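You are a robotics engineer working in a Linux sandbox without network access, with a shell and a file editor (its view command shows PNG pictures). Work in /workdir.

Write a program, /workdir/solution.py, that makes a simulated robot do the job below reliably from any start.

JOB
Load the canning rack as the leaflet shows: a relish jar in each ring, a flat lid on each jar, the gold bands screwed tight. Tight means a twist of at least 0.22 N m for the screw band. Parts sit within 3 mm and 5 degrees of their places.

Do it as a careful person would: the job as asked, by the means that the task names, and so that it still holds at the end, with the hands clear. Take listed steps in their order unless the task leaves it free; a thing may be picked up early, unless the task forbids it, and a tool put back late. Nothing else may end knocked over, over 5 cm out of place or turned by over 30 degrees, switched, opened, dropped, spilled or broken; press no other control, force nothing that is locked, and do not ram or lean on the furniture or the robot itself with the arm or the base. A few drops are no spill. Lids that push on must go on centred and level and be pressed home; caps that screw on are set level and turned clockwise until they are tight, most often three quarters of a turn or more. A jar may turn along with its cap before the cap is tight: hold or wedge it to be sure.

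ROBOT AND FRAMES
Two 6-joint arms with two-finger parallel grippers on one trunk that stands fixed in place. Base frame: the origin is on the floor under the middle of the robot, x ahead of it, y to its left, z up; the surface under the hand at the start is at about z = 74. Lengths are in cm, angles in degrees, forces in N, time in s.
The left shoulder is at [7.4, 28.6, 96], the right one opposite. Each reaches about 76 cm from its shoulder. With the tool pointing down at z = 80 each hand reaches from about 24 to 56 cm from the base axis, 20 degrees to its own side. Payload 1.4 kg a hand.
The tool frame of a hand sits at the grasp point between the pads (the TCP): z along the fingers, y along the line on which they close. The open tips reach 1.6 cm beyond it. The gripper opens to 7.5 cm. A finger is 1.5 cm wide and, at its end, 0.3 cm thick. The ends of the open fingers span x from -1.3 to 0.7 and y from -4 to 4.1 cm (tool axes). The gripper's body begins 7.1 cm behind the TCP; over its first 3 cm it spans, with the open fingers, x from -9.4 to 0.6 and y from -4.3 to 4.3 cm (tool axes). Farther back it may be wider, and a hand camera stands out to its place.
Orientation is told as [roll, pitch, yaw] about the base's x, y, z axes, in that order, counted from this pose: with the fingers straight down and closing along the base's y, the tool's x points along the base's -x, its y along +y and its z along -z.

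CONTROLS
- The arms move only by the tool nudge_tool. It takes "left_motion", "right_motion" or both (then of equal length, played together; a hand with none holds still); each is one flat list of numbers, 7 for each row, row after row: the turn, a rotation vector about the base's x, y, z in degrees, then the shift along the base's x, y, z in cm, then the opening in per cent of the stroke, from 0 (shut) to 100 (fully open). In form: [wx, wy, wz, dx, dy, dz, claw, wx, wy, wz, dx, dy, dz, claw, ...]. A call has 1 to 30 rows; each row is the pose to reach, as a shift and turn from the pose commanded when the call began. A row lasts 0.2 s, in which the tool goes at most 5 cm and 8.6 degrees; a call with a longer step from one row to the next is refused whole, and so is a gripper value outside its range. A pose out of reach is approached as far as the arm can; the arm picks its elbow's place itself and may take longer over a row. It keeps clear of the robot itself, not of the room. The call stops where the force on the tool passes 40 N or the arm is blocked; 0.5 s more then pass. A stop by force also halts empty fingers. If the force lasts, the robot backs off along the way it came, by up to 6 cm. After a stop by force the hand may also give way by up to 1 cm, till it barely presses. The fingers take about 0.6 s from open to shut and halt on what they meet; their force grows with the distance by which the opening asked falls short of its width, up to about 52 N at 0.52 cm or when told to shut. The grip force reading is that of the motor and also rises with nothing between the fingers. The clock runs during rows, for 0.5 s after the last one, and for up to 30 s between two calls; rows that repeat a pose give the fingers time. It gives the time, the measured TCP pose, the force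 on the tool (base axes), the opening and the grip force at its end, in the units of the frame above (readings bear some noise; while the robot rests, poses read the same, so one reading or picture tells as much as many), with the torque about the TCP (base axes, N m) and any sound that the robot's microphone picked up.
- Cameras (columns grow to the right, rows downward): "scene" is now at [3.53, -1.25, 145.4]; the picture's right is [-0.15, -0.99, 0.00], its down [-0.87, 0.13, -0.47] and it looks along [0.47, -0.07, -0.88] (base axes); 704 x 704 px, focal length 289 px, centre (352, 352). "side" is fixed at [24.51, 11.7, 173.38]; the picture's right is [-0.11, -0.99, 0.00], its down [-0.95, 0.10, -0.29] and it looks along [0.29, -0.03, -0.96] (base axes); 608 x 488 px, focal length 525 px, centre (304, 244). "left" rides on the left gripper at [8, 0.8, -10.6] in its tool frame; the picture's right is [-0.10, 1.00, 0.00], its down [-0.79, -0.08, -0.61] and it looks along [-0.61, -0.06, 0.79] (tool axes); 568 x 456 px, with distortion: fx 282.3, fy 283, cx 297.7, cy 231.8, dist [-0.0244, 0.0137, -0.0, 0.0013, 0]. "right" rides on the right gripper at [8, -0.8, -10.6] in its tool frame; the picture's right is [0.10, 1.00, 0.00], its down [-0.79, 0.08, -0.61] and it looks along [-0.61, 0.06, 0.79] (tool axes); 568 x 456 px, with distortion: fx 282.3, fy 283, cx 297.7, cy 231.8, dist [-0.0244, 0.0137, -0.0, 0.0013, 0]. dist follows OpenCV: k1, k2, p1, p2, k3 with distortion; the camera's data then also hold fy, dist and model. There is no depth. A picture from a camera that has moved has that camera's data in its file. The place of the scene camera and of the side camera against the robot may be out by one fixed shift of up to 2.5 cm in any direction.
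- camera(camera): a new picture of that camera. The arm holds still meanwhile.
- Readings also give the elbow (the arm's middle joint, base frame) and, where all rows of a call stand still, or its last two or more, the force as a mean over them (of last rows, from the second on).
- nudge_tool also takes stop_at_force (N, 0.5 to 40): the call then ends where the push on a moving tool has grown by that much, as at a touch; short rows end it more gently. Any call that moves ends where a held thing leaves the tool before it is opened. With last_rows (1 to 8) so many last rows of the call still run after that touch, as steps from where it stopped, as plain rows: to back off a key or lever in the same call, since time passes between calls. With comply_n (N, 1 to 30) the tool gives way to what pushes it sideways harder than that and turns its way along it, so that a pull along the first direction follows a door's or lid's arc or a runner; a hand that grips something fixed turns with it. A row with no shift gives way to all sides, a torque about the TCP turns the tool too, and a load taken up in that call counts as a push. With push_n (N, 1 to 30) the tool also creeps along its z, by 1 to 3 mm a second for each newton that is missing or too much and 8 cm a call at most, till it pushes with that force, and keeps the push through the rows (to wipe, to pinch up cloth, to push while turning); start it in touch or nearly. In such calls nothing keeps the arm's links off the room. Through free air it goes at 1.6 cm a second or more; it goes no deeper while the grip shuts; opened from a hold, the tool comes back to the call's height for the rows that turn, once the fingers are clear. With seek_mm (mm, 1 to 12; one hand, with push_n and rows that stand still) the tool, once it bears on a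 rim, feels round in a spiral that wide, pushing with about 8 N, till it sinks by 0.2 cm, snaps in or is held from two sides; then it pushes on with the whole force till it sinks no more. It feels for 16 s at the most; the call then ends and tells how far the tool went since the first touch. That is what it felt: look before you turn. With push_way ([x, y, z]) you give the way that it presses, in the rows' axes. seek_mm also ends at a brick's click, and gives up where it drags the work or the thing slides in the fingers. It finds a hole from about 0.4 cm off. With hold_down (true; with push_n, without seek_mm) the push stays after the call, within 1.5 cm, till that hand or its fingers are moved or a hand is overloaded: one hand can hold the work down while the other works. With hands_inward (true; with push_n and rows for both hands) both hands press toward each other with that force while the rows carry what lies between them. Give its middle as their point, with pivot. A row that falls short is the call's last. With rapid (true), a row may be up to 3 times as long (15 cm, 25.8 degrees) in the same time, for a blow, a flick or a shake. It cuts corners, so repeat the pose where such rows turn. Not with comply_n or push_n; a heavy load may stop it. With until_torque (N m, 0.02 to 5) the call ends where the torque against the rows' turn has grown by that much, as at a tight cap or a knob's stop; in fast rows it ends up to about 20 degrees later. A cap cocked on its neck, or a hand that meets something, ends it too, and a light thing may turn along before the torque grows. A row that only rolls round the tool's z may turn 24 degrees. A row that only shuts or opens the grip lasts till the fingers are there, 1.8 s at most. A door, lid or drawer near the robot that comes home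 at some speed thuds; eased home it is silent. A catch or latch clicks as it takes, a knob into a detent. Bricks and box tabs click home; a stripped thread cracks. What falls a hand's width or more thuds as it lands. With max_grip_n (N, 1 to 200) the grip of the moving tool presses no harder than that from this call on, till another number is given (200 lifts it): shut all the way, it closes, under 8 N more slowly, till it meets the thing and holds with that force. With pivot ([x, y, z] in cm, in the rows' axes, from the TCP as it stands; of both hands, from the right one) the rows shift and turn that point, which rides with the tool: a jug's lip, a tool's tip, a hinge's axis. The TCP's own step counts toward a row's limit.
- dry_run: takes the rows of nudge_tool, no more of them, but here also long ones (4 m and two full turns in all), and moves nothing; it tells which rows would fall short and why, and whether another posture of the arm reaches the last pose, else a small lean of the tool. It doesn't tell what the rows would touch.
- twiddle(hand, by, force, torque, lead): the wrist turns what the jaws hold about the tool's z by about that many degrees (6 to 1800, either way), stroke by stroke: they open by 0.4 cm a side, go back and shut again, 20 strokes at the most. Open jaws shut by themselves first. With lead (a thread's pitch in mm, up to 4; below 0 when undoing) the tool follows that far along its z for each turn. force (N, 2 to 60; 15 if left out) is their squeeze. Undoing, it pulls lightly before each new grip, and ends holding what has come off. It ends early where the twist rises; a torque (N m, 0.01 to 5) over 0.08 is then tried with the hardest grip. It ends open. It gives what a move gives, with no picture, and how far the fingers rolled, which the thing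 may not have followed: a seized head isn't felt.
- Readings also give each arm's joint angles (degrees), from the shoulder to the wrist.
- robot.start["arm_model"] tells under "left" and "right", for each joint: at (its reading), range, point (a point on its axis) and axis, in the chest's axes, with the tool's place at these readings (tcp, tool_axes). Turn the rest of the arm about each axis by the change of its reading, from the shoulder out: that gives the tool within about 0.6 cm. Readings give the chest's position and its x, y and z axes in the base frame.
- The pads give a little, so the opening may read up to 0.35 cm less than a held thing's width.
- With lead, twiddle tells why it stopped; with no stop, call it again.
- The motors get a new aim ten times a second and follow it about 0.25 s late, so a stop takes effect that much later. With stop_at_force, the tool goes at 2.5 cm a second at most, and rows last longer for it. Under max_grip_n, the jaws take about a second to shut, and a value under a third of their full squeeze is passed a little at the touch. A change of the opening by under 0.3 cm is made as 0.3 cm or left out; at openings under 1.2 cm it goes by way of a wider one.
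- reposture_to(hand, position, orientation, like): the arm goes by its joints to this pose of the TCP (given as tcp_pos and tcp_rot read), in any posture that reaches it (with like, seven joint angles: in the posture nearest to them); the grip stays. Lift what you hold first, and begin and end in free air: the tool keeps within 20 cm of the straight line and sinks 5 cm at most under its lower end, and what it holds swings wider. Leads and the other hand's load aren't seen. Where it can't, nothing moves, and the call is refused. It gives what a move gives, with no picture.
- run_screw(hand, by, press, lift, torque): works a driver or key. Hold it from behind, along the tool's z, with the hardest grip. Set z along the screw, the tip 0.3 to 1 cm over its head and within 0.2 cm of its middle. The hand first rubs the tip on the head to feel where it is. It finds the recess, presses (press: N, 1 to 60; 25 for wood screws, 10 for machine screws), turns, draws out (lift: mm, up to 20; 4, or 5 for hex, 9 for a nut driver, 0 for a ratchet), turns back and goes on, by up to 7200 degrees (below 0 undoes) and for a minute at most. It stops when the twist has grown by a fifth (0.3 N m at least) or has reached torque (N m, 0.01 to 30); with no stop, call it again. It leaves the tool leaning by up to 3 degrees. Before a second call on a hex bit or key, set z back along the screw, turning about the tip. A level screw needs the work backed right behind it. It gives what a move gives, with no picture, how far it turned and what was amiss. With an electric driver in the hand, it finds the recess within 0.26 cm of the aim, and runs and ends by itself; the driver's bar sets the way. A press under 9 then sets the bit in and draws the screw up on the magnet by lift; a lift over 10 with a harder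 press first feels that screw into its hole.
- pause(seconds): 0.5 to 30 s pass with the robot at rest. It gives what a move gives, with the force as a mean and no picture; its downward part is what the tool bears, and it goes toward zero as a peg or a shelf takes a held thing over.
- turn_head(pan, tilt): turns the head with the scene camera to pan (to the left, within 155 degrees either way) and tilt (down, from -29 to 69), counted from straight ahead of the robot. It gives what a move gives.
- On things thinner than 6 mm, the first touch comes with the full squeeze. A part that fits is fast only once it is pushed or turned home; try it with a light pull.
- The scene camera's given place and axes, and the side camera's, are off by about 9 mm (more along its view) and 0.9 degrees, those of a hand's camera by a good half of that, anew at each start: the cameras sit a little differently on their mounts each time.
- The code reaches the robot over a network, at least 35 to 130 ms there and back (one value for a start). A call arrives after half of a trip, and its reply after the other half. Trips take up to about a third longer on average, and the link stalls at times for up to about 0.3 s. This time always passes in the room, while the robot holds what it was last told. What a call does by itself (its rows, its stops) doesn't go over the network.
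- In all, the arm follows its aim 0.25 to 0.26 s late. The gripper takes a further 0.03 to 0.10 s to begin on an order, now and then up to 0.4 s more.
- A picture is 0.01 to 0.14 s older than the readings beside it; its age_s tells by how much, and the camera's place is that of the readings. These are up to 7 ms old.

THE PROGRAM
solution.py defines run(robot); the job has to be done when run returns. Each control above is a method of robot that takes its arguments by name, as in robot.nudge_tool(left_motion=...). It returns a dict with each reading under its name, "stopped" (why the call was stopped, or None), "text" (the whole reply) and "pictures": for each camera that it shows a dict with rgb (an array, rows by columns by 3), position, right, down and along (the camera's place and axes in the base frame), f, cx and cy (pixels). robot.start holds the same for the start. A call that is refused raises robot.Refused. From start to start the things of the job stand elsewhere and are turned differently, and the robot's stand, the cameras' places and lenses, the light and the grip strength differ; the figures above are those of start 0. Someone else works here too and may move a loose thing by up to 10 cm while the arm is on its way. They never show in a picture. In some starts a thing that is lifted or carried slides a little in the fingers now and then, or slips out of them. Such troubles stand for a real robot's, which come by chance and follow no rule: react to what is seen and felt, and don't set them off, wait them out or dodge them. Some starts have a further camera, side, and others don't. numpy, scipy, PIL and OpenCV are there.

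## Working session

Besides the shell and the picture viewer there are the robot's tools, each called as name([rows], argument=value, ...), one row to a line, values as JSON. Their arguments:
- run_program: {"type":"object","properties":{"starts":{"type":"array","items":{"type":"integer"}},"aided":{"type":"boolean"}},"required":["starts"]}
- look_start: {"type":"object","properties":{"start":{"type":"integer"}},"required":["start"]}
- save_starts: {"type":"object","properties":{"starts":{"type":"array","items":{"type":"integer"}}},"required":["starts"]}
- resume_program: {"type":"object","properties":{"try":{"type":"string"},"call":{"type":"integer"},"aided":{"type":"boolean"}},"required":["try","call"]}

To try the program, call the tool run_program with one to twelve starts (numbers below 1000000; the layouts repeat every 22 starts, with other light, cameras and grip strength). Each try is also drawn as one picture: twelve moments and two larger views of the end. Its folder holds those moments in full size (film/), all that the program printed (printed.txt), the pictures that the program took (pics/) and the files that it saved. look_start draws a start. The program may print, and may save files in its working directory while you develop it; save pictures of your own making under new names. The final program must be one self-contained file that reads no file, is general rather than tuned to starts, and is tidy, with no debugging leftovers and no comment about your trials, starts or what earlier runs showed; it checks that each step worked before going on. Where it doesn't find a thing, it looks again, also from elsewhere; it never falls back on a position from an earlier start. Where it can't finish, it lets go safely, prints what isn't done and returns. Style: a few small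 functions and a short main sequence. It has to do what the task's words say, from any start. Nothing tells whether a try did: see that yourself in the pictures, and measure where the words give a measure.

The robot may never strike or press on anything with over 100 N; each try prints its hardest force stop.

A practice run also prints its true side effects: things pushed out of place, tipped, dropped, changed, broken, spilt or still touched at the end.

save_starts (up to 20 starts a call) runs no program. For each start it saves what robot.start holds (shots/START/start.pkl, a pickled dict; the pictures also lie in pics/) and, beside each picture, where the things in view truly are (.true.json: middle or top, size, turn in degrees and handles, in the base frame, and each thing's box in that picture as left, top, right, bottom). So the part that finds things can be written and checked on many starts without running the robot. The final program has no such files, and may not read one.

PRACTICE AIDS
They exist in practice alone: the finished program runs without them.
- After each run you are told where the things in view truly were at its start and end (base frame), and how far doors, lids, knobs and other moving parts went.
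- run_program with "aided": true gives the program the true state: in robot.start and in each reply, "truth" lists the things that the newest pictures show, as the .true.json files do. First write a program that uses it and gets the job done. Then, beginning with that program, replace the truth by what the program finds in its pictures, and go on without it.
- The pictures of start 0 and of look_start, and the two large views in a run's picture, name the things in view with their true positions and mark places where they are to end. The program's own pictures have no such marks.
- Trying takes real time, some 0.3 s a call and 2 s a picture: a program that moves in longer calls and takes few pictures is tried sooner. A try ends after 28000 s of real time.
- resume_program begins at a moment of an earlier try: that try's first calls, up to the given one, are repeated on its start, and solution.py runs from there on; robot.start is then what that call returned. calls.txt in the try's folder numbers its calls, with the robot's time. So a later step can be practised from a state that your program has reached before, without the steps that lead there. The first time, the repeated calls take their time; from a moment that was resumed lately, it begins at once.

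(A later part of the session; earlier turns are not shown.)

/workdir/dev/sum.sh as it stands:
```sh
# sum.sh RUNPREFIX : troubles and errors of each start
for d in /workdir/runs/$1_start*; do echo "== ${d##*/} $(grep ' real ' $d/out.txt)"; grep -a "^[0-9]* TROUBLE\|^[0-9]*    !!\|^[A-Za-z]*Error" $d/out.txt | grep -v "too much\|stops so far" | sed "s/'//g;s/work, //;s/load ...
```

run_program(starts=[44,45,46,48,49,50,51,52,53,54,55,57], aided=true)

```text
start 44: the program ran to its end; ended at 1420 s after 692 calls; force stops 0; side effects: cn band1 is still touched; cn jar4 is still touched; picture: runs/036_start44/film.png
truly, at the start (base frame, cm): canning rack middle [57.5, 0.4, 76.6], turned -138.0 degrees; relish jar middle [54.5, 22.4, 77.9], turned 130.0 degrees; flat lid middle [29.4, -5.8, 76.4], turned -131.0 degrees; relish jar middle [65.8, 25.9, 77.9], turned 83.0 degrees; flat lid middle [23.8, -12.3, 76.4], turned -131.0 degrees; relish jar middle [38.2, 7.5, 77.9], turned -98.0 degrees; flat lid middle [35.7, -11.3, 76.4], turned -131.0 degrees; relish jar middle [76.9, 13.0, 77.9], turned -154.0 degrees; flat lid middle [30.1, -17.8, 76.4], turned -131.0 degrees; screw band middle [48.0, -18.1, 74.7], turned 134.0 degrees; screw band middle [33.1, -27.4, 74.7], turned -138.0 degrees; screw band middle [55.4, -31.4, 74.7], turned -160.0 degrees; screw band middle [41.8, -33.6, 74.7], turned 142.0 degrees; peg board middle [29.7, -11.8, 75.1], turned -131.0 degrees; white pizza box lid flap middle [21.6, -31.4, 74.1], turned to 0.0 degrees (shut 90.0, open 0.0); white pizza box lid middle [14.1, -38.9, 74.1], turned to 0.0 degrees (shut 90.0, open 0.0)
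truly, at the end (base frame, cm): canning rack middle [48.5, 1.0, 76.6], turned -153.0 degrees; relish jar middle [50.8, 7.4, 78.7], turned -51.0 degrees; flat lid middle [50.8, 7.5, 82.6], turned 160.0 degrees; relish jar middle [46.2, -5.2, 78.7], turned -133.0 degrees; flat lid middle [46.2, -5.2, 82.6], turned 79.0 degrees; relish jar middle [54.8, -0.9, 78.7], turned -17.0 degrees; flat lid middle [54.8, -0.8, 82.6], turned 12.0 degrees; relish jar middle [42.1, 3.2, 78.7], turned 34.0 degrees; flat lid middle [42.2, 3.2, 82.6], turned -168.0 degrees; screw band middle [42.1, 3.2, 82.2], turned -154.0 degrees; screw band middle [46.2, -5.2, 82.2], turned 92.0 degrees; screw band middle [50.8, 7.4, 82.2], turned 41.0 degrees; screw band middle [54.8, -0.9, 82.2], turned -105.0 degrees; peg board middle [29.7, -11.8, 75.1], turned -131.0 degrees; white pizza box lid flap middle [21.6, -31.4, 74.1], turned to 0.0 degrees (shut 90.0, open 0.0); canning leaflet middle [80.7, -16.4, 87.3], turned -136.0 degrees
truly, parts that move: white pizza box lid flap turns from 90 (shut) to 0 (open) degrees: 0 at the start, 0 to 0 on the way, 0 at the end; white pizza box lid turns from 90 (shut) to 0 (open) degrees: 0 at the start, 0 to 0 on the way, 0 at the end; white pizza box right lid wing turns from 90 (shut) to 0 (open) degrees: 0 at the start, 0 to 0 on the way, 0 at the end; white pizza box left lid wing turns from 90 (shut) to 0 (open) degrees: 0 at the start, 0 to 0 on the way, 0 at the end

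start 45: the program ran to its end; ended at 1313 s after 639 calls; force stops 0; side effects: none; picture: runs/036_start45/film.png
truly, at the start (base frame, cm): canning rack middle [39.0, 12.0, 76.6], turned -88.0 degrees; relish jar middle [42.4, 43.0, 77.9], turned 113.0 degrees; flat lid middle [25.9, -9.6, 76.4], turned -101.0 degrees; relish jar middle [54.8, 44.2, 77.9], turned -173.0 degrees; flat lid middle [24.3, -18.0, 76.4], turned -101.0 degrees; relish jar middle [32.6, 30.0, 77.9], turned 137.0 degrees; flat lid middle [34.1, -11.1, 76.4], turned -101.0 degrees; relish jar middle [53.8, 31.5, 77.9], turned 34.0 degrees; flat lid middle [32.5, -19.6, 76.4], turned -101.0 degrees; screw band middle [43.0, -9.0, 74.7], turned -90.0 degrees; screw band middle [46.6, -17.2, 74.7], turned -85.0 degrees; screw band middle [54.9, -6.7, 74.7], turned 86.0 degrees; screw band middle [63.6, -14.1, 74.7], turned 141.0 degrees; white pizza box left lid wing middle [27.4, -42.2, 74.1], turned to 0.0 degrees (shut 90.0, open 0.0); white pizza box lid middle [37.5, -42.5, 74.1], turned to 0.0 degrees (shut 90.0, open 0.0); white pizza box left back ear middle [26.5, -53.6, 74.1], turned to 0.0 degrees (shut 90.0, open 0.0)
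truly, at the end (base frame, cm): canning rack middle [39.0, 12.0, 76.6], turned -88.0 degrees; relish jar middle [34.2, 7.0, 78.7], turned -162.0 degrees; flat lid middle [34.2, 7.0, 82.6], turned 138.0 degrees; relish jar middle [34.0, 16.4, 78.7], turned -145.0 degrees; flat lid middle [43.8, 7.4, 82.6], turned -178.0 degrees; relish jar middle [43.9, 7.4, 78.7], turned -69.0 degrees; flat lid middle [43.8, 16.7, 82.6], turned 148.0 degrees; relish jar middle [43.8, 16.7, 78.7], turned 154.0 degrees; flat lid middle [34.1, 16.4, 82.6], turned 166.0 degrees; screw band middle [43.9, 7.4, 82.2], turned 52.0 degrees; screw band middle [43.8, 16.7, 82.2], turned 68.0 degrees; screw band middle [34.2, 7.0, 82.2], turned -146.0 degrees; screw band middle [34.0, 16.4, 82.2], turned -88.0 degrees; white pizza box left lid wing middle [27.4, -42.2, 74.1], turned to 0.0 degrees (shut 90.0, open 0.0); white pizza box lid flap middle [37.5, -31.9, 74.1], turned to 0.0 degrees (shut 90.0, open 0.0); white pizza box lid middle [37.5, -42.5, 74.1], turned to 0.0 degrees (shut 90.0, open 0.0)
truly, parts that move: white pizza box left lid wing turns from 90 (shut) to 0 (open) degrees: 0 at the start, 0 to 0 on the way, 0 at the end; white pizza box lid turns from 90 (shut) to 0 (open) degrees: 0 at the start, 0 to 0 on the way, 0 at the end; white pizza box left back ear turns from 90 (shut) to 0 (open) degrees: 0 at the start, 0 to 0 on the way, 0 at the end; white pizza box lid flap turns from 90 (shut) to 0 (open) degrees: 0 at the start, 0 to 0 on the way, 0 at the end; white pizza box right lid wing turns from 90 (shut) to 0 (open) degrees: 0 at the start, 0 to 0 on the way, 0 at the end

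start 46: the program ran to its end; ended at 505 s after 255 calls; force stops 0; side effects: none; picture: runs/036_start46/film.png
truly, at the start (base frame, cm): canning rack middle [48.6, 2.9, 76.6], turned -89.0 degrees; relish jar middle [29.3, 2.9, 77.9], turned -147.0 degrees; flat lid middle [29.7, -14.9, 76.4], turned -93.0 degrees; relish jar middle [43.6, 22.4, 77.9], turned -66.0 degrees; flat lid middle [29.3, -23.5, 76.4], turned -93.0 degrees; relish jar middle [45.0, 36.5, 77.9], turned -60.0 degrees; flat lid middle [38.1, -15.4, 76.4], turned -93.0 degrees; relish jar middle [55.1, 20.5, 77.9], turned -117.0 degrees; flat lid middle [37.7, -23.9, 76.4], turned -93.0 degrees; screw band middle [48.0, -14.0, 74.7], turned -90.0 degrees; screw band middle [63.1, -30.2, 74.7], turned 47.0 degrees; screw band middle [59.0, -17.6, 74.7], turned 108.0 degrees; screw band middle [48.1, -23.6, 74.7], turned -50.0 degrees; peg board middle [33.7, -19.4, 75.1], turned -93.0 degrees; white pizza box lid flap middle [42.5, -36.9, 74.1], turned to 0.0 degrees (shut 90.0, open 0.0); white pizza box left lid wing middle [32.4, -47.2, 74.1], turned to 0.0 degrees (shut 90.0, open 0.0)
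truly, at the end (base frame, cm): canning rack middle [48.6, 2.9, 76.6], turned -89.0 degrees; relish jar middle [53.7, -1.7, 78.7], turned -175.0 degrees; flat lid middle [53.3, 7.5, 82.6], turned -11.0 degrees; relish jar middle [53.3, 7.5, 78.7], turned -79.0 degrees; flat lid middle [43.6, -2.1, 82.6], turned -32.0 degrees; relish jar middle [43.7, 7.4, 78.7], turned -171.0 degrees; flat lid middle [53.7, -1.6, 82.6], turned -55.0 degrees; relish jar middle [43.6, -2.1, 78.7], turned -150.0 degrees; flat lid middle [42.8, -9.4, 74.2], turned 161.0 degrees; screw band middle [48.0, -14.0, 74.7], turned -90.0 degrees; screw band middle [63.1, -30.2, 74.7], turned 47.0 degrees; screw band middle [59.0, -17.6, 74.7], turned 108.0 degrees; screw band middle [48.1, -23.6, 74.7], turned -50.0 degrees; white pizza box left lid wing middle [32.4, -47.2, 74.1], turned to 0.0 degrees (shut 90.0, open 0.0); peg board middle [33.7, -19.4, 75.1], turned -93.0 degrees; white pizza box lid flap middle [42.5, -36.9, 74.1], turned to 0.0 degrees (shut 90.0, open 0.0)
truly, parts that move: white pizza box lid flap turns from 90 (shut) to 0 (open) degrees: 0 at the start, 0 to 0 on the way, 0 at the end; white pizza box left lid wing turns from 90 (shut) to 0 (open) degrees: 0 at the start, 0 to 0 on the way, 0 at the end

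start 48: the program ran to its end; ended at 1296 s after 647 calls; force stops 0; side effects: none; picture: runs/036_start48/film.png
truly, at the start (base frame, cm): canning rack middle [37.7, 10.4, 76.6], turned -90.0 degrees; relish jar middle [32.1, 40.4, 77.9], turned -46.0 degrees; flat lid middle [22.9, -9.5, 76.4], turned -90.0 degrees; relish jar middle [35.7, 31.0, 77.9], turned -83.0 degrees; flat lid middle [22.9, -18.1, 76.4], turned -90.0 degrees; relish jar middle [50.3, 32.8, 77.9], turned -65.0 degrees; flat lid middle [31.3, -9.5, 76.4], turned -90.0 degrees; relish jar middle [56.2, 19.6, 77.9], turned 17.0 degrees; flat lid middle [31.3, -18.1, 76.4], turned -90.0 degrees; screw band middle [41.7, -7.8, 74.7], turned -89.0 degrees; screw band middle [55.2, 3.5, 74.7], turned -53.0 degrees; screw band middle [52.4, -6.4, 74.7], turned -158.0 degrees; screw band middle [65.8, -22.9, 74.7], turned -11.0 degrees; peg board middle [27.1, -13.8, 75.1], turned -90.0 degrees; white pizza box lid flap middle [37.5, -31.9, 74.1], turned to 0.0 degrees (shut 90.0, open 0.0); white pizza box left lid wing middle [27.4, -42.2, 74.1], turned to 0.0 degrees (shut 90.0, open 0.0)
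truly, at the end (base frame, cm): canning rack middle [38.2, 9.3, 76.6], turned -91.0 degrees; relish jar middle [33.5, 4.8, 78.7], turned 25.0 degrees; flat lid middle [33.4, 4.9, 82.6], turned 169.0 degrees; relish jar middle [33.6, 14.0, 78.7], turned 0.0 degrees; flat lid middle [33.6, 14.0, 82.6], turned -169.0 degrees; relish jar middle [42.9, 4.7, 78.7], turned 67.0 degrees; flat lid middle [42.9, 4.7, 82.6], turned 153.0 degrees; relish jar middle [43.0, 14.2, 78.7], turned 60.0 degrees; flat lid middle [42.9, 14.2, 82.6], turned 94.0 degrees; screw band middle [42.9, 4.7, 82.2], turned 51.0 degrees; screw band middle [33.6, 14.0, 82.2], turned 91.0 degrees; screw band middle [43.0, 14.2, 82.2], turned -116.0 degrees; screw band middle [33.5, 4.8, 82.2], turned 142.0 degrees; white pizza box left lid wing middle [27.4, -42.2, 74.1], turned to 0.0 degrees (shut 90.0, open 0.0); white pizza box lid flap middle [37.5, -31.9, 74.1], turned to 0.0 degrees (shut 90.0, open 0.0); white pizza box lid middle [37.5, -42.5, 74.1], turned to 0.0 degrees (shut 90.0, open 0.0)
truly, parts that move: white pizza box lid flap turns from 90 (shut) to 0 (open) degrees: 0 at the start, 0 to 0 on the way, 0 at the end; white pizza box left lid wing turns from 90 (shut) to 0 (open) degrees: 0 at the start, 0 to 0 on the way, 0 at the end; white pizza box lid turns from 90 (shut) to 0 (open) degrees: 0 at the start, 0 to 0 on the way, 0 at the end; white pizza box right lid wing turns from 90 (shut) to 0 (open) degrees: 0 at the start, 0 to 0 on the way, 0 at the end

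start 49: the program ran to its end; ended at 1687 s after 844 calls; force stops 0; side effects: none; picture: runs/036_start49/film.png
truly, at the start (base frame, cm): canning rack middle [55.1, -1.9, 76.6], turned -142.0 degrees; relish jar middle [44.0, 12.4, 77.9], turned -40.0 degrees; flat lid middle [26.8, -7.0, 76.4], turned -137.0 degrees; relish jar middle [66.1, 16.7, 77.9], turned -57.0 degrees; flat lid middle [20.5, -12.9, 76.4], turned -137.0 degrees; relish jar middle [67.7, 29.3, 77.9], turned 27.0 degrees; flat lid middle [32.5, -13.2, 76.4], turned -137.0 degrees; relish jar middle [76.0, 12.0, 77.9], turned 73.0 degrees; flat lid middle [26.2, -19.0, 76.4], turned -137.0 degrees; screw band middle [38.5, -42.3, 74.7], turned 130.0 degrees; screw band middle [34.3, 2.9, 74.7], turned 80.0 degrees; screw band middle [59.1, -36.2, 74.7], turned 106.0 degrees; screw band middle [47.9, -25.3, 74.7], turned 113.0 degrees; peg board middle [26.5, -13.0, 75.1], turned -137.0 degrees; white pizza box lid flap middle [21.6, -31.4, 74.1], turned to 0.0 degrees (shut 90.0, open 0.0); white pizza box right lid wing middle [21.4, -45.8, 74.1], turned to 0.0 degrees (shut 90.0, open 0.0)
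truly, at the end (base frame, cm): canning rack middle [49.8, -2.7, 76.6], turned -97.0 degrees; relish jar middle [55.0, 1.3, 78.7], turned 177.0 degrees; flat lid middle [55.0, 1.4, 82.6], turned 65.0 degrees; relish jar middle [45.6, 2.6, 78.7], turned 80.0 degrees; flat lid middle [44.5, -6.9, 82.6], turned 68.0 degrees; relish jar middle [44.5, -6.9, 78.7], turned 117.0 degrees; flat lid middle [53.9, -7.8, 82.6], turned 47.0 degrees; relish jar middle [54.0, -7.8, 78.7], turned -133.0 degrees; flat lid middle [45.6, 2.7, 82.6], turned -16.0 degrees; screw band middle [54.0, -7.8, 82.2], turned -94.0 degrees; screw band middle [45.6, 2.6, 82.2], turned 172.0 degrees; screw band middle [44.5, -6.9, 82.2], turned -148.0 degrees; screw band middle [55.0, 1.3, 82.2], turned -72.0 degrees; canning leaflet middle [81.8, -19.1, 87.3], turned -133.0 degrees; peg board middle [26.5, -13.0, 75.1], turned -137.0 degrees; white pizza box lid flap middle [21.6, -31.4, 74.1], turned to 0.0 degrees (shut 90.0, open 0.0)
truly, parts that move: white pizza box lid flap turns from 90 (shut) to 0 (open) degrees: 0 at the start, 0 to 0 on the way, 0 at the end; white pizza box right lid wing turns from 90 (shut) to 0 (open) degrees: 0 at the start, 0 to 0 on the way, 0 at the end; white pizza box lid turns from 90 (shut) to 0 (open) degrees: 0 at the start, 0 to 0 on the way, 0 at the end

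start 50: the program ran to its end; ended at 564 s after 287 calls; force stops 0; side effects: none; picture: runs/036_start50/film.png
truly, at the start (base frame, cm): canning rack middle [47.6, -1.7, 76.6], turned -121.0 degrees; relish jar middle [60.5, 25.1, 77.9], turned -138.0 degrees; flat lid middle [24.7, -10.3, 76.4], turned -137.0 degrees; relish jar middle [69.2, -7.7, 77.9], turned 34.0 degrees; flat lid middle [18.5, -16.2, 76.4], turned -137.0 degrees; relish jar middle [61.2, 13.2, 77.9], turned -50.0 degrees; flat lid middle [30.5, -16.4, 76.4], turned -137.0 degrees; relish jar middle [75.1, 9.0, 77.9], turned 69.0 degrees; flat lid middle [24.2, -22.3, 76.4], turned -137.0 degrees; screw band middle [42.7, -25.7, 74.7], turned -125.0 degrees; screw band middle [28.2, -31.2, 74.7], turned -142.0 degrees; screw band middle [61.3, -15.7, 74.7], turned -48.0 degrees; screw band middle [43.4, -45.6, 74.7], turned -112.0 degrees; peg board middle [24.5, -16.3, 75.1], turned -137.0 degrees; white pizza box lid flap middle [18.1, -35.0, 74.1], turned to 0.0 degrees (shut 90.0, open 0.0); white pizza box lid middle [10.6, -42.5, 74.1], turned to 0.0 degrees (shut 90.0, open 0.0)
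truly, at the end (base frame, cm): canning rack middle [47.6, -1.7, 76.6], turned -121.0 degrees; relish jar middle [49.4, -8.2, 78.7], turned 146.0 degrees; flat lid middle [49.4, -8.2, 82.6], turned -136.0 degrees; relish jar middle [40.8, -3.3, 78.7], turned 107.0 degrees; flat lid middle [19.1, -16.4, 76.4], turned -144.0 degrees; relish jar middle [54.3, -0.1, 78.7], turned -66.0 degrees; flat lid middle [54.3, 0.0, 82.6], turned -69.0 degrees; relish jar middle [45.9, 4.7, 78.7], turned 53.0 degrees; flat lid middle [40.9, -3.3, 82.6], turned -108.0 degrees; screw band middle [42.7, -25.7, 74.7], turned -125.0 degrees; screw band middle [28.2, -31.2, 74.7], turned -142.0 degrees; screw band middle [61.3, -15.7, 74.7], turned -48.0 degrees; screw band middle [43.4, -45.6, 74.7], turned -112.0 degrees; peg board middle [24.4, -16.3, 75.1], turned -137.0 degrees; white pizza box lid flap middle [18.1, -35.0, 74.1], turned to 0.0 degrees (shut 90.0, open 0.0); white pizza box lid middle [10.6, -42.5, 74.1], turned to 0.0 degrees (shut 90.0, open 0.0)
truly, parts that move: white pizza box lid flap turns from 90 (shut) to 0 (open) degrees: 0 at the start, 0 to 0 on the way, 0 at the end; white pizza box lid turns from 90 (shut) to 0 (open) degrees: 0 at the start, 0 to 0 on the way, 0 at the end; white pizza box right lid wing turns from 90 (shut) to 0 (open) degrees: 0 at the start, 0 to 0 on the way, 0 at the end

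start 51: the program ran to its end; ended at 1514 s after 729 calls; force stops 0; side effects: none; picture: runs/036_start51/film.png
truly, at the start (base frame, cm): canning rack middle [38.5, 35.0, 76.6], turned -90.0 degrees; relish jar middle [29.0, 68.9, 77.9], turned 149.0 degrees; flat lid middle [25.0, 16.4, 76.4], turned -98.0 degrees; relish jar middle [50.0, 54.5, 77.9], turned 26.0 degrees; flat lid middle [23.9, 7.9, 76.4], turned -98.0 degrees; relish jar middle [47.7, 66.3, 77.9], turned -29.0 degrees; flat lid middle [33.4, 15.3, 76.4], turned -98.0 degrees; relish jar middle [22.0, 44.0, 77.9], turned 96.0 degrees; flat lid middle [32.2, 6.7, 76.4], turned -98.0 degrees; screw band middle [54.7, 32.9, 74.7], turned 20.0 degrees; screw band middle [45.1, 2.1, 74.7], turned -110.0 degrees; screw band middle [58.9, 1.8, 74.7], turned -75.0 degrees; screw band middle [43.2, 12.9, 74.7], turned 70.0 degrees; peg board middle [28.6, 11.6, 75.1], turned -98.0 degrees; white pizza box lid flap middle [37.5, -6.9, 74.1], turned to 0.0 degrees (shut 90.0, open 0.0); white pizza box left lid wing middle [27.4, -17.2, 74.1], turned to 0.0 degrees (shut 90.0, open 0.0)
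truly, at the end (base frame, cm): canning rack middle [38.2, 32.0, 76.6], turned -148.0 degrees; relish jar middle [36.7, 25.6, 78.7], turned 88.0 degrees; flat lid middle [31.6, 33.3, 82.6], turned 170.0 degrees; relish jar middle [39.8, 38.4, 78.7], turned 54.0 degrees; flat lid middle [39.9, 38.4, 82.6], turned 107.0 degrees; relish jar middle [44.8, 30.2, 78.7], turned 20.0 degrees; flat lid middle [44.8, 30.2, 82.6], turned 102.0 degrees; relish jar middle [31.7, 33.3, 78.7], turned 173.0 degrees; flat lid middle [36.7, 25.7, 82.6], turned 33.0 degrees; screw band middle [31.7, 33.3, 82.2], turned 65.0 degrees; screw band middle [36.7, 25.6, 82.2], turned -81.0 degrees; screw band middle [39.8, 38.4, 82.2], turned 20.0 degrees; screw band middle [44.8, 30.2, 82.2], turned 165.0 degrees; peg board middle [28.6, 11.6, 75.1], turned -98.0 degrees; white pizza box lid flap middle [37.5, -6.9, 74.1], turned to 0.0 degrees (shut 90.0, open 0.0); canning leaflet middle [71.2, 35.9, 87.3], turned -90.0 degrees
truly, parts that move: white pizza box lid flap turns from 90 (shut) to 0 (open) degrees: 0 at the start, 0 to 0 on the way, 0 at the end; white pizza box left lid wing turns from 90 (shut) to 0 (open) degrees: 0 at the start, 0 to 0 on the way, 0 at the end; white pizza box left back ear turns from 90 (shut) to 0 (open) degrees: 0 at the start, 0 to 0 on the way, 0 at the end; white pizza box left side turns from 90 (shut) to 0 (open) degrees: 0 at the start, 0 to 0 on the way, 0 at the end; white pizza box back wall turns from 90 (shut) to 0 (open) degrees: -0 at the start, -0 to -0 on the way, -0 at the end; white pizza box lid turns from 90 (shut) to 0 (open) degrees: 0 at the start, 0 to 0 on the way, 0 at the end; white pizza box right lid wing turns from 90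 (shut) to 0 (open) degrees: 0 at the start, 0 to 0 on the way, 0 at the end

start 52: the program ran to its end; ended at 1538 s after 820 calls; force stops 0; side effects: none; picture: runs/036_start52/film.png
truly, at the start (base frame, cm): canning rack middle [50.1, 5.1, 76.6], turned -136.0 degrees; relish jar middle [54.7, 26.6, 77.9], turned -68.0 degrees; flat lid middle [26.8, 0.4, 76.4], turned -129.0 degrees; relish jar middle [40.7, 18.5, 77.9], turned 144.0 degrees; flat lid middle [21.4, -6.2, 76.4], turned -129.0 degrees; relish jar middle [65.4, 21.8, 77.9], turned -50.0 degrees; flat lid middle [33.3, -4.9, 76.4], turned -129.0 degrees; relish jar middle [76.1, 24.9, 77.9], turned 40.0 degrees; flat lid middle [27.9, -11.6, 76.4], turned -129.0 degrees; screw band middle [38.4, -22.8, 74.7], turned -48.0 degrees; screw band middle [59.3, -9.5, 74.7], turned -12.0 degrees; screw band middle [34.1, -34.0, 74.7], turned -119.0 degrees; screw band middle [46.7, -16.2, 74.7], turned 20.0 degrees; peg board middle [27.3, -5.6, 75.1], turned -129.0 degrees; white pizza box lid flap middle [21.6, -24.4, 74.1], turned to 0.0 degrees (shut 90.0, open 0.0); white pizza box lid middle [14.1, -31.9, 74.1], turned to 0.0 degrees (shut 90.0, open 0.0)
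truly, at the end (base frame, cm): canning rack middle [49.5, 5.8, 76.6], turned -131.0 degrees; relish jar middle [56.2, 6.4, 78.7], turned 27.0 degrees; flat lid middle [49.0, 12.6, 82.6], turned 179.0 degrees; relish jar middle [49.9, -0.9, 78.7], turned -106.0 degrees; flat lid middle [42.7, 5.3, 82.6], turned -113.0 degrees; relish jar middle [48.9, 12.7, 78.7], turned 144.0 degrees; flat lid middle [56.2, 6.4, 82.6], turned 53.0 degrees; relish jar middle [42.7, 5.3, 78.7], turned -174.0 degrees; flat lid middle [50.0, -0.9, 82.6], turned 13.0 degrees; screw band middle [56.2, 6.4, 82.2], turned 58.0 degrees; screw band middle [48.9, 12.7, 82.2], turned 122.0 degrees; screw band middle [42.7, 5.3, 82.2], turned 66.0 degrees; screw band middle [49.9, -0.9, 82.2], turned 96.0 degrees; white pizza box right lid wing middle [21.5, -38.8, 74.1], turned to 0.0 degrees (shut 90.0, open 0.0); white pizza box lid middle [14.1, -31.9, 74.1], turned to 0.0 degrees (shut 90.0, open 0.0); white pizza box lid flap middle [21.6, -24.4, 74.1], turned to 0.0 degrees (shut 90.0, open 0.0)
truly, parts that move: white pizza box lid flap turns from 90 (shut) to 0 (open) degrees: 0 at the start, 0 to 0 on the way, 0 at the end; white pizza box lid turns from 90 (shut) to 0 (open) degrees: 0 at the start, 0 to 0 on the way, 0 at the end; white pizza box right lid wing turns from 90 (shut) to 0 (open) degrees: 0 at the start, 0 to 0 on the way, 0 at the end; white pizza box left lid wing turns from 90 (shut) to 0 (open) degrees: 0 at the start, 0 to 0 on the way, 0 at the end

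start 53: the program ran to its end; ended at 1372 s after 716 calls; force stops 0; side effects: none; picture: runs/036_start53/film.png
truly, at the start (base frame, cm): canning rack middle [43.0, 3.7, 76.6], turned -87.0 degrees; relish jar middle [31.5, 33.2, 77.9], turned -153.0 degrees; flat lid middle [31.1, -15.6, 76.4], turned -98.0 degrees; relish jar middle [42.3, 37.7, 77.9], turned 1.0 degrees; flat lid middle [29.9, -24.1, 76.4], turned -98.0 degrees; relish jar middle [57.2, 25.8, 77.9], turned 135.0 degrees; flat lid middle [39.4, -16.8, 76.4], turned -98.0 degrees; relish jar middle [53.1, 36.0, 77.9], turned 77.0 degrees; flat lid middle [38.2, -25.4, 76.4], turned -98.0 degrees; screw band middle [59.7, 8.6, 74.7], turned 84.0 degrees; screw band middle [54.9, -18.5, 74.7], turned -98.0 degrees; screw band middle [63.7, -19.5, 74.7], turned 65.0 degrees; screw band middle [66.6, -30.7, 74.7], turned -153.0 degrees; white pizza box left lid wing middle [32.4, -47.2, 74.1], turned to 0.0 degrees (shut 90.0, open 0.0); white pizza box left back ear middle [31.5, -58.6, 74.1], turned to 0.0 degrees (shut 90.0, open 0.0); white pizza box lid middle [42.5, -47.5, 74.1], turned to 0.0 degrees (shut 90.0, open 0.0)
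truly, at the end (base frame, cm): canning rack middle [43.5, 4.4, 76.6], turned -84.0 degrees; relish jar middle [39.2, -0.8, 78.7], turned -61.0 degrees; flat lid middle [47.8, 9.7, 82.6], turned -174.0 degrees; relish jar middle [38.2, 8.7, 78.7], turned 140.0 degrees; flat lid middle [38.2, 8.7, 82.6], turned 130.0 degrees; relish jar middle [48.7, 0.1, 78.7], turned 149.0 degrees; flat lid middle [39.3, -0.8, 82.6], turned 170.0 degrees; relish jar middle [47.7, 9.6, 78.7], turned -140.0 degrees; flat lid middle [48.7, 0.1, 82.6], turned 22.0 degrees; screw band middle [39.2, -0.8, 82.2], turned -140.0 degrees; screw band middle [48.7, 0.1, 82.2], turned -82.0 degrees; screw band middle [47.7, 9.6, 82.2], turned -144.0 degrees; screw band middle [38.2, 8.7, 82.2], turned 43.0 degrees; white pizza box left lid wing middle [32.4, -47.2, 74.1], turned to 0.0 degrees (shut 90.0, open 0.0); white pizza box lid flap middle [42.5, -36.9, 74.1], turned to 0.0 degrees (shut 90.0, open 0.0); peg board middle [34.6, -20.5, 75.1], turned -98.0 degrees
truly, parts that move: white pizza box left lid wing turns from 90 (shut) to 0 (open) degrees: 0 at the start, 0 to 0 on the way, 0 at the end; white pizza box left back ear turns from 90 (shut) to 0 (open) degrees: 0 at the start, 0 to 0 on the way, 0 at the end; white pizza box lid turns from 90 (shut) to 0 (open) degrees: 0 at the start, 0 to 0 on the way, 0 at the end; white pizza box lid flap turns from 90 (shut) to 0 (open) degrees: 0 at the start, 0 to 0 on the way, 0 at the end; white pizza box right lid wing turns from 90 (shut) to 0 (open) degrees: 0 at the start, 0 to 0 on the way, 0 at the end

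start 54: the program ran to its end; ended at 1845 s after 989 calls; force stops 0; side effects: none; picture: runs/036_start54/film.png
truly, at the start (base frame, cm): canning rack middle [54.2, 3.5, 76.6], turned -144.0 degrees; relish jar middle [59.6, 31.1, 77.9], turned 160.0 degrees; flat lid middle [29.1, 0.0, 76.4], turned -143.0 degrees; relish jar middle [69.1, 26.8, 77.9], turned 153.0 degrees; flat lid middle [22.3, -5.2, 76.4], turned -143.0 degrees; relish jar middle [75.6, 14.1, 77.9], turned -43.0 degrees; flat lid middle [34.2, -6.7, 76.4], turned -143.0 degrees; relish jar middle [79.6, 23.7, 77.9], turned 77.0 degrees; flat lid middle [27.4, -11.9, 76.4], turned -143.0 degrees; screw band middle [37.3, 14.6, 74.7], turned -32.0 degrees; screw band middle [40.4, -15.0, 74.7], turned 121.0 degrees; screw band middle [49.8, -19.7, 74.7], turned -132.0 degrees; screw band middle [33.2, -20.9, 74.7], turned 59.0 degrees; peg board middle [28.2, -5.9, 75.1], turned -143.0 degrees; white pizza box lid flap middle [21.6, -24.4, 74.1], turned to 0.0 degrees (shut 90.0, open 0.0); white pizza box lid middle [14.1, -31.9, 74.1], turned to 0.0 degrees (shut 90.0, open 0.0)
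truly, at the end (base frame, cm): canning rack middle [52.5, 4.5, 76.6], turned -141.0 degrees; relish jar middle [59.3, 4.0, 78.7], turned -74.0 degrees; flat lid middle [45.7, 5.1, 82.6], turned -52.0 degrees; relish jar middle [51.8, -2.3, 78.7], turned -75.0 degrees; flat lid middle [53.1, 11.3, 82.6], turned 92.0 degrees; relish jar middle [53.1, 11.3, 78.7], turned 128.0 degrees; flat lid middle [51.8, -2.3, 82.6], turned 0.0 degrees; relish jar middle [45.7, 5.1, 78.7], turned 160.0 degrees; flat lid middle [59.3, 4.0, 82.6], turned 41.0 degrees; screw band middle [59.3, 4.0, 82.2], turned 10.0 degrees; screw band middle [53.1, 11.3, 82.2], turned -142.0 degrees; screw band middle [51.8, -2.3, 82.2], turned -64.0 degrees; screw band middle [45.7, 5.1, 82.2], turned 76.0 degrees; white pizza box right lid wing middle [21.5, -38.8, 74.1], turned to 0.0 degrees (shut 90.0, open 0.0); white pizza box lid flap middle [21.6, -24.4, 74.1], turned to 0.0 degrees (shut 90.0, open 0.0); white pizza box lid middle [14.1, -31.9, 74.1], turned to 0.0 degrees (shut 90.0, open 0.0)
truly, parts that move: white pizza box lid flap turns from 90 (shut) to 0 (open) degrees: 0 at the start, 0 to 0 on the way, 0 at the end; white pizza box lid turns from 90 (shut) to 0 (open) degrees: 0 at the start, 0 to 0 on the way, 0 at the end; white pizza box right lid wing turns from 90 (shut) to 0 (open) degrees: 0 at the start, 0 to 0 on the way, 0 at the end; white pizza box left lid wing turns from 90 (shut) to 0 (open) degrees: 0 at the start, 0 to 0 on the way, 0 at the end

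start 55: the program ran to its end; ended at 1869 s after 1000 calls; force stops 0; side effects: none; picture: runs/036_start55/film.png
truly, at the start (base frame, cm): canning rack middle [50.5, -0.2, 76.6], turned -129.0 degrees; relish jar middle [58.3, 22.0, 77.9], turned -29.0 degrees; flat lid middle [25.3, -9.7, 76.4], turned -130.0 degrees; relish jar middle [66.5, 30.1, 77.9], turned -27.0 degrees; flat lid middle [19.8, -16.3, 76.4], turned -130.0 degrees; relish jar middle [73.5, 4.1, 77.9], turned 15.0 degrees; flat lid middle [31.8, -15.1, 76.4], turned -130.0 degrees; relish jar middle [69.0, 17.7, 77.9], turned 118.0 degrees; flat lid middle [26.3, -21.7, 76.4], turned -130.0 degrees; screw band middle [47.3, -25.9, 74.7], turned -48.0 degrees; screw band middle [40.4, -20.7, 74.7], turned -119.0 degrees; screw band middle [52.0, -40.6, 74.7], turned 105.0 degrees; screw band middle [36.0, -38.7, 74.7], turned -5.0 degrees; peg board middle [25.8, -15.7, 75.1], turned -130.0 degrees; white pizza box lid flap middle [21.6, -31.4, 74.1], turned to 0.0 degrees (shut 90.0, open 0.0); white pizza box lid middle [14.1, -38.9, 74.1], turned to 0.0 degrees (shut 90.0, open 0.0)
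truly, at the end (base frame, cm): canning rack middle [49.3, 0.0, 76.6], turned -127.0 degrees; relish jar middle [55.9, 0.9, 78.7], turned 127.0 degrees; flat lid middle [48.2, 6.8, 82.6], turned 25.0 degrees; relish jar middle [48.2, 6.8, 78.7], turned -25.0 degrees; flat lid middle [42.6, -0.9, 82.6], turned -154.0 degrees; relish jar middle [42.6, -0.8, 78.7], turned 176.0 degrees; flat lid middle [50.4, -6.7, 82.6], turned 5.0 degrees; relish jar middle [50.3, -6.7, 78.7], turned -154.0 degrees; flat lid middle [56.0, 0.9, 82.6], turned 31.0 degrees; screw band middle [48.2, 6.8, 82.2], turned 11.0 degrees; screw band middle [55.9, 0.9, 82.2], turned 14.0 degrees; screw band middle [42.6, -0.8, 82.2], turned -81.0 degrees; screw band middle [50.3, -6.7, 82.2], turned 79.0 degrees; white pizza box lid flap middle [21.6, -31.4, 74.1], turned to 0.0 degrees (shut 90.0, open 0.0); white pizza box lid middle [14.1, -38.9, 74.1], turned to 0.0 degrees (shut 90.0, open 0.0); white pizza box right lid wing middle [21.4, -45.8, 74.1], turned to 0.0 degrees (shut 90.0, open 0.0)
truly, parts that move: white pizza box lid flap turns from 90 (shut) to 0 (open) degrees: 0 at the start, 0 to 0 on the way, 0 at the end; white pizza box lid turns from 90 (shut) to 0 (open) degrees: 0 at the start, 0 to 0 on the way, 0 at the end; white pizza box right lid wing turns from 90 (shut) to 0 (open) degrees: 0 at the start, 0 to 0 on the way, 0 at the end; white pizza box left lid wing turns from 90 (shut) to 0 (open) degrees: 0 at the start, 0 to 0 on the way, 0 at the end

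start 57: the program ran to its end; ended at 721 s after 334 calls; force stops 0; side effects: none; picture: runs/036_start57/film.png
truly, at the start (base frame, cm): canning rack middle [37.3, 7.5, 76.6], turned -3.0 degrees; relish jar middle [33.6, 42.1, 77.9], turned -47.0 degrees; flat lid middle [25.0, -11.2, 76.4], turned -97.0 degrees; relish jar middle [35.4, 26.9, 77.9], turned 15.0 degrees; flat lid middle [23.9, -19.7, 76.4], turned -97.0 degrees; relish jar middle [44.4, 25.9, 77.9], turned -9.0 degrees; flat lid middle [33.3, -12.2, 76.4], turned -97.0 degrees; relish jar middle [53.5, 30.3, 77.9], turned -89.0 degrees; flat lid middle [32.3, -20.7, 76.4], turned -97.0 degrees; screw band middle [46.7, -10.7, 74.7], turned -89.0 degrees; screw band middle [56.9, -3.8, 74.7], turned -152.0 degrees; screw band middle [62.7, -19.0, 74.7], turned 149.0 degrees; screw band middle [48.9, -21.2, 74.7], turned 138.0 degrees; peg board middle [28.6, -16.0, 75.1], turned -97.0 degrees; white pizza box lid flap middle [37.5, -31.9, 74.1], turned to 0.0 degrees (shut 90.0, open 0.0); canning leaflet middle [72.6, 11.7, 87.3], turned -90.0 degrees
truly, at the end (base frame, cm): canning rack middle [32.2, 8.4, 76.6], turned -3.0 degrees; relish jar middle [27.2, 3.9, 78.7], turned 159.0 degrees; flat lid middle [36.7, 3.0, 82.6], turned -3.0 degrees; relish jar middle [36.7, 3.0, 78.7], turned -20.0 degrees; flat lid middle [23.8, 7.0, 76.7], turned 54.0 degrees; relish jar middle [27.5, 13.6, 78.7], turned -57.0 degrees; flat lid middle [37.4, 12.8, 82.6], turned 11.0 degrees; relish jar middle [37.4, 12.7, 78.7], turned -117.0 degrees; flat lid middle [27.5, 13.7, 82.6], turned 15.0 degrees; screw band middle [46.7, -10.7, 74.7], turned -89.0 degrees; screw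 band middle [56.9, -3.8, 74.7], turned -152.0 degrees; screw band middle [62.7, -19.0, 74.7], turned 149.0 degrees; screw band middle [48.9, -21.2, 74.7], turned 138.0 degrees; peg board middle [28.6, -16.0, 75.1], turned -97.0 degrees; white pizza box left lid wing middle [27.4, -42.2, 74.1], turned to 0.0 degrees (shut 90.0, open 0.0); white pizza box lid flap middle [37.5, -31.9, 74.1], turned to 0.0 degrees (shut 90.0, open 0.0)
truly, parts that move: white pizza box lid flap turns from 90 (shut) to 0 (open) degrees: 0 at the start, 0 to 0 on the way, 0 at the end; white pizza box left lid wing turns from 90 (shut) to 0 (open) degrees: 0 at the start, 0 to 0 on the way, 0 at the end; white pizza box lid turns from 90 (shut) to 0 (open) degrees: 0 at the start, 0 to 0 on the way, 0 at the end; white pizza box right lid wing turns from 90 (shut) to 0 (open) degrees: 0 at the start, 0 to 0 on the way, 0 at the end
```

```bash
cd /workdir; cp solution.py dev/sol036.py; sh dev/sum.sh 036 210; for d in runs/036_start*; do echo ${d##*/}; grep -a ' END ' $d/out.txt | cut -c1-150 | sed 's/ rack.*//;s/  */ /g'; done
```

```text
== 036_start44 692 real 1860
322 TROUBLE the band does not go over the neck of its jar @ [seat_band, start_band]
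604 TROUBLE the right hand has no proper hold (width 6.42 cm) @ [tighten_next, tighten, shut]
634 TROUBLE the right hand has no proper hold (width 6.37 cm) @ [tighten_next, tighten, take_hold, grasp, shut]
663 TROUBLE the right hand has no proper hold (width 6.4 cm) @ [tighten_next, tighten, take_hold, grasp, shut]
691 TROUBLE the right hand has no proper hold (width 6.45 cm) @ [tighten_next, tighten, take_hold, grasp, shut]
== 036_start45 639 real 1704
194 TROUBLE the lid does not lie on its jar @ [seat_lid, centre_lid]
434 TROUBLE the left hand has no proper hold (width 6.29 cm) @ [tighten_next, tighten, take_hold, grasp, shut]
496 TROUBLE the left hand has no proper hold (width 6.38 cm) @ [tighten_next, tighten, shut]
== 036_start46 255 real 533
190 TROUBLE the lid does not lie on its jar @ [seat_lid, centre_lid]
233 TROUBLE no hand can get at a lid @ [next_move]
242 TROUBLE no hand can get at a lid @ [next_move]
248 TROUBLE no hand can get at a lid @ [next_move]
254 TROUBLE no hand can get at a lid @ [next_move]
== 036_start48 647 real 1646
513    !! stopped in row 5 (left hand): the held thing left the tool; the commanded pose is now the measured one stopped in row 5 (left hand): the held thing left the tool; the commanded pose is now the measure
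513 TROUBLE the right arm stopped: stopped in row 5 (left hand): the held thing left the tool; the commanded pose is now the measured one @ [tighten_next, tighten, swing, follow, send]
589    !! stopped in row 4 (left hand): the held thing left the tool; the commanded pose is now the measured one stopped in row 4 (left hand): the held thing left the tool; the commanded pose is now the measure
589 TROUBLE the right arm stopped: stopped in row 4 (left hand): the held thing left the tool; the commanded pose is now the measured one @ [tighten_next, tighten, shut, jaws, send]
610 TROUBLE something holds the left hand back @ [tighten_next, tighten, take_hold, settle]
628 TROUBLE something holds the left hand back @ [tighten_next, tighten, take_hold, settle]
646 TROUBLE something holds the left hand back @ [tighten_next, tighten, take_hold, settle]
== 036_start49 844 real 2364
531 TROUBLE the left hand has no proper hold (width 6.42 cm) @ [tighten_next, tighten, shut]
766    !! stopped in row 6 (right hand): the held thing left the tool; the commanded pose is now the measured one stopped in row 6 (right hand): the held thing left the tool; the commanded pose is now the measu
766 TROUBLE the left arm stopped: stopped in row 6 (right hand): the held thing left the tool; the commanded pose is now the measured one @ [tighten_next, tighten, swing, follow, send]
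806    !! stopped in row 5 (right hand): the held thing left the tool; the commanded pose is now the measured one stopped in row 5 (right hand): the held thing left the tool; the commanded pose is now the measu
806 TROUBLE the left arm stopped: stopped in row 5 (right hand): the held thing left the tool; the commanded pose is now the measured one @ [tighten_next, tighten, swing, follow, send]
826 TROUBLE something holds the right hand back @ [tighten_next, tighten, take_hold, settle]
843 TROUBLE something holds the right hand back @ [tighten_next, tighten, take_hold, settle]
== 036_start50 287 real 600
110    !! stopped in row 5 (left hand): the held thing left the tool; the commanded pose is now the measured one stopped in row 5 (left hand): the held thing left the tool; the commanded pose is now the measure
110 TROUBLE the left arm stopped: stopped in row 5 (left hand): the held thing left the tool; the commanded pose is now the measured one @ [set_down, travel, follow, send]
129    !! stopped in row 6 (left hand): the held thing left the tool; the commanded pose is now the measured one stopped in row 6 (left hand): the held thing left the tool; the commanded pose is now the measure
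129 TROUBLE the left arm stopped: stopped in row 6 (left hand): the held thing left the tool; the commanded pose is now the measured one @ [set_down, travel, follow, send]
255    !! None right hand out of reach, approached as far as the arm can: row 6 (row 6: the arm would meet the robots body; short by 0.1 cm and 4.0 degrees)
255 TROUBLE the right arm stopped: out of reach @ [pick_up, travel, follow, send]
268    !! None right hand out of reach, approached as far as the arm can: row 13 (row 13: the arm would meet the robots body; short by 1.1 cm and 0.0 degrees)
273    !! None right hand out of reach, approached as far as the arm can: row 1 (row 1: the arm would meet the robots body; short by 0.7 cm and 0.0 degrees)
273 TROUBLE the right arm stopped: out of reach @ [pick_up, grasp, approach, settle, send]
284    !! None right hand out of reach, approached as far as the arm can: row 12 (row 12: the arm would meet the robots body; short by 0.5 cm and 2.0 degrees)
286    !! None right hand out of reach, approached as far as the arm can: row 6 (row 6: the arm would meet the robots body; short by 0.2 cm and 5.0 degrees)
286 TROUBLE the right arm stopped: out of reach @ [pick_up, travel, follow, send]
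== 036_start51 729 real 1967
344 TROUBLE the body is not where it should be @ [seat_band, start_band, line_up, refit_level, refit]
642 TROUBLE the left hand has no proper hold (width 6.37 cm) @ [tighten_next, tighten, shut]
688    !! stopped in row 7 (right hand): the held thing left the tool; the commanded pose is now the measured one stopped in row 7 (right hand): the held thing left the tool; the commanded pose is now the measu
688 TROUBLE the left arm stopped: stopped in row 7 (right hand): the held thing left the tool; the commanded pose is now the measured one @ [tighten_next, tighten, swing, follow, send]
709 TROUBLE something holds the right hand back @ [tighten_next, tighten, take_hold, settle]
728 TROUBLE something holds the right hand back @ [tighten_next, tighten, take_hold, grasp, approach, settle]
== 036_start52 820 real 2026
335 TROUBLE something holds the left hand back @ [pick_up, settle]
643    !! stopped in row 7 (right hand): the held thing left the tool; the commanded pose is now the measured one stopped in row 7 (right hand): the held thing left the tool; the commanded pose is now the measu
643 TROUBLE the left arm stopped: stopped in row 7 (right hand): the held thing left the tool; the commanded pose is now the measured one @ [tighten_next, tighten, swing, follow, send]
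740 TROUBLE something holds the left hand back @ [centre_jars, centre_jar, settle]
== 036_start53 716 real 1813
467 TROUBLE the left hand has no proper hold (width 6.48 cm) @ [tighten_next, tighten, shut]
511    !! stopped in row 7 (right hand): the held thing left the tool; the commanded pose is now the measured one stopped in row 7 (right hand): the held thing left the tool; the commanded pose is now the measu
511 TROUBLE the left arm stopped: stopped in row 7 (right hand): the held thing left the tool; the commanded pose is now the measured one @ [tighten_next, tighten, swing, follow, send]
== 036_start54 989 real 2343
465 TROUBLE the band does not go over the neck of its jar @ [seat_band, start_band]
695    !! stopped in row 7 (left hand): the held thing left the tool; the commanded pose is now the measured one stopped in row 7 (left hand): the held thing left the tool; the commanded pose is now the measure
695 TROUBLE the right arm stopped: stopped in row 7 (left hand): the held thing left the tool; the commanded pose is now the measured one @ [tighten_next, tighten, swing, follow, send]
868 TROUBLE something holds the right hand back @ [slide_rack, settle]
== 036_start55 1000 real 2511
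150 TROUBLE the body is not where it should be @ [seat_lid, centre_lid, refit_level, refit]
307 TROUBLE the band does not go over the neck of its jar @ [seat_band, start_band]
566 TROUBLE the band does not go over the neck of its jar @ [seat_band, start_band]
== 036_start57 334 real 791
26 TROUBLE the rack has moved @ [prepare, learn_arms]
213 TROUBLE the lid does not lie on its jar @ [seat_lid, centre_lid]
262 TROUBLE no loose lid is to be seen @ [recover, survey]
308 TROUBLE no loose lid is to be seen @ [recover, survey]
SystemError: too many looks
036_start44
692 END 0 3 jar [ 0.21 -0.03 0. ] y-51 t0 lid [ 0. 0.1 -0. ] y160 t0 band [0. 0. 0.] y41 t0
692 END 1 3 jar [0.03 0.11 0. ] y34 t1 lid [ 0.1 0. -0. ] y-168 t1 band [0. 0. 0.] y-154 t1
692 END 2 3 jar [-0.21 0.23 0. ] y-133 t0 lid [ 0. 0. -0.] y79 t0 band [0. 0. 0.] y92 t0
692 END 3 3 jar [-0.13 0.19 0. ] y-17 t0 lid [ 0. 0.1 -0. ] y12 t0 band [0. 0. 0.] y-105 t0
036_start45
639 END 0 4 jar [-0.06 -0.21 0. ] y-145 t0 lid [ 0.1 0. -0. ] y166 t0 band [0. 0. 0.] y-88 t0
639 END 1 4 jar [-0.19 -0.06 0. ] y-162 t0 lid [ 0. 0. -0.] y138 t0 band [0. 0. 0.] y-146 t0
639 END 2 4 jar [-0.04 0.01 0. ] y-69 t0 lid [-0.1 0. -0. ] y-178 t0 band [0. 0. 0.] y52 t0
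639 END 3 4 jar [ 0.19 -0.24 0. ] y154 t0 lid [ 0. 0. -0.] y148 t0 band [0. 0. 0.] y68 t0
036_start46
255 END 0 1 jar [-0.04 -0.2 0. ] y-171 t0
255 END 1 2 jar [-0.3 -0.14 0. ] y-150 t0 lid [ 0. 0. -0.] y-32 t0
255 END 2 2 jar [0.24 0.1 0. ] y-175 t0 lid [ 0. 0.1 -0. ] y-55 t0
255 END 3 2 jar [ 0. -0.26 0. ] y-79 t0 lid [ 0. 0. -0.] y-11 t0
036_start48
647 END 0 3 jar [ 0.1 -0.16 0. ] y0 t0 lid [ 0. 0. -0.] y-169 t0 band [0. 0. 0.] y91 t0
647 END 1 4 jar [0.16 0.2 0. ] y25 t0 lid [-0.1 0.1 -0. ] y169 t0 band [0. 0. 0.] y142 t0
647 END 2 4 jar [0. 0.26 0. ] y67 t0 lid [ 0. 0. -0.] y153 t0 band [0. 0. 0.] y51 t0
647 END 3 4 jar [-0.06 0.2 0. ] y60 t0 lid [-0.1 0. -0. ] y94 t0 band [0. 0. 0.] y-116 t0
036_start49
844 END 0 4 jar [-0.04 -0.03 0. ] y80 t0 lid [ 0. 0.1 -0. ] y-16 t0 band [0. 0. 0.] y172 t0
844 END 1 4 jar [ 0.03 -0.04 0. ] y117 t0 lid [ 0. 0. -0.] y68 t0 band [0. 0. 0.] y-148 t0
844 END 2 3 jar [0.04 0.23 0. ] y-133 t0 lid [-0.1 0. -0. ] y47 t0 band [0. 0. 0.] y-94 t0
844 END 3 4 jar [-0.13 -0.16 0. ] y177 t0 lid [ 0. 0.1 -0. ] y65 t0 band [0. 0. 0.] y-72 t0
036_start50
287 END 0 1 jar [-0.06 -0.16 0. ] y53 t0
287 END 1 2 jar [-0.24 0.04 0. ] y107 t0 lid [ 0.1 0. -0. ] y-108 t0
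287 END 2 2 jar [0.16 0.06 0. ] y146 t0 lid [ 0. 0. -0.] y-136 t0
287 END 3 2 jar [ 0.14 -0.04 0. ] y-66 t0 lid [ 0. 0.1 -0. ] y-69 t0
036_start51
729 END 0 3 jar [ 0.08 -0.19 0. ] y54 t0 lid [ 0.1 0. -0. ] y107 t0 band [0. 0. 0.] y20 t0
729 END 1 4 jar [ 0.09 -0.22 0. ] y173 t0 lid [-0.1 0. -0. ] y170 t0 band [0. 0. 0.] y65 t0
729 END 2 3 jar [0.02 0.19 0. ] y88 t0 lid [ 0. 0.1 -0. ] y33 t0 band [0. 0. 0.] y-81 t0
729 END 3 4 jar [ 0.01 -0.28 0. ] y20 t0 lid [ 0. 0. -0.] y102 t0 band [0. 0. 0.] y165 t0
036_start52
820 END 0 4 jar [-0.13 0.16 0. ] y144 t0 lid [ 0.1 -0.1 -0. ] y179 t0 band [0. 0. 0.] y122 t0
820 END 1 4 jar [-0.06 -0.03 0. ] y-174 t0 lid [ 0. 0. -0.] y-113 t0 band [0. 0. 0.] y66 t0
820 END 2 4 jar [-0.07 0.04 0. ] y-106 t0 lid [ 0.1 0. -0. ] y13 t0 band [0. 0. 0.] y96 t0
820 END 3 4 jar [-0.04 0.13 0. ] y27 t0 lid [ 0. 0. -0.] y53 t0 band [0. 0. 0.] y58 t0
036_start53
716 END 0 4 jar [-0.05 0.05 0. ] y140 t0 lid [ 0. 0. -0.] y130 t0 band [0. 0. 0.] y43 t0
716 END 1 4 jar [-0.05 0.05 0. ] y-61 t0 lid [ 0.1 0. -0. ] y170 t0 band [0. 0. 0.] y-140 t0
716 END 2 4 jar [-0.05 -0.05 0. ] y149 t0 lid [ 0. 0. -0.] y22 t0 band [0. 0. 0.] y-82 t0
716 END 3 4 jar [-0.05 -0.05 0. ] y-140 t0 lid [ 0.1 0.1 -0. ] y-174 t0 band [0. 0. 0.] y-144 t0
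036_start54
989 END 0 4 jar [-0.11 0.08 0. ] y128 t0 lid [ 0. 0. -0.] y92 t0 band [0. 0. 0.] y-142 t0
989 END 1 4 jar [-0.08 -0.11 0. ] y160 t0 lid [ 0. 0. -0.] y-52 t0 band [0. 0. 0.] y76 t0
989 END 2 4 jar [ 0.01 -0.08 0. ] y-75 t0 lid [ 0. 0. -0.] y0 t0 band [0. 0. 0.] y-64 t0
989 END 3 4 jar [0.08 0.21 0. ] y-74 t0 lid [ 0. 0. -0.] y41 t0 band [0. 0. 0.] y10 t0
036_start55
1000 END 0 4 jar [-0.16 0.11 0. ] y-25 t0 lid [ 0. 0. -0.] y25 t0 band [0. 0. 0.] y11 t0
1000 END 1 4 jar [-0.01 0.14 0. ] y176 t0 lid [ 0. -0.1 -0. ] y-154 t0 band [0. 0. 0.] y-81 t0
1000 END 2 4 jar [ 0.06 -0.01 0. ] y-154 t0 lid [ 0.1 0. -0. ] y5 t0 band [0. 0. 0.] y79 t0
1000 END 3 4 jar [-0.09 -0.04 0. ] y127 t0 lid [ 0.1 0. -0. ] y31 t0 band [0. 0. 0.] y14 t0
036_start57
334 END 0 2 jar [ 0.18 -0.22 0. ] y-117 t0 lid [ 0. 0.1 -0. ] y11 t0
334 END 1 2 jar [-0.18 0.18 0. ] y-57 t0 lid [ 0. 0.1 -0. ] y15 t0
334 END 2 1 jar [0.02 0.02 0. ] y159 t0
334 END 3 2 jar [-0.02 -0.38 0. ] y-20 t0 lid [ 0. 0. -0.] y-3 t0
```

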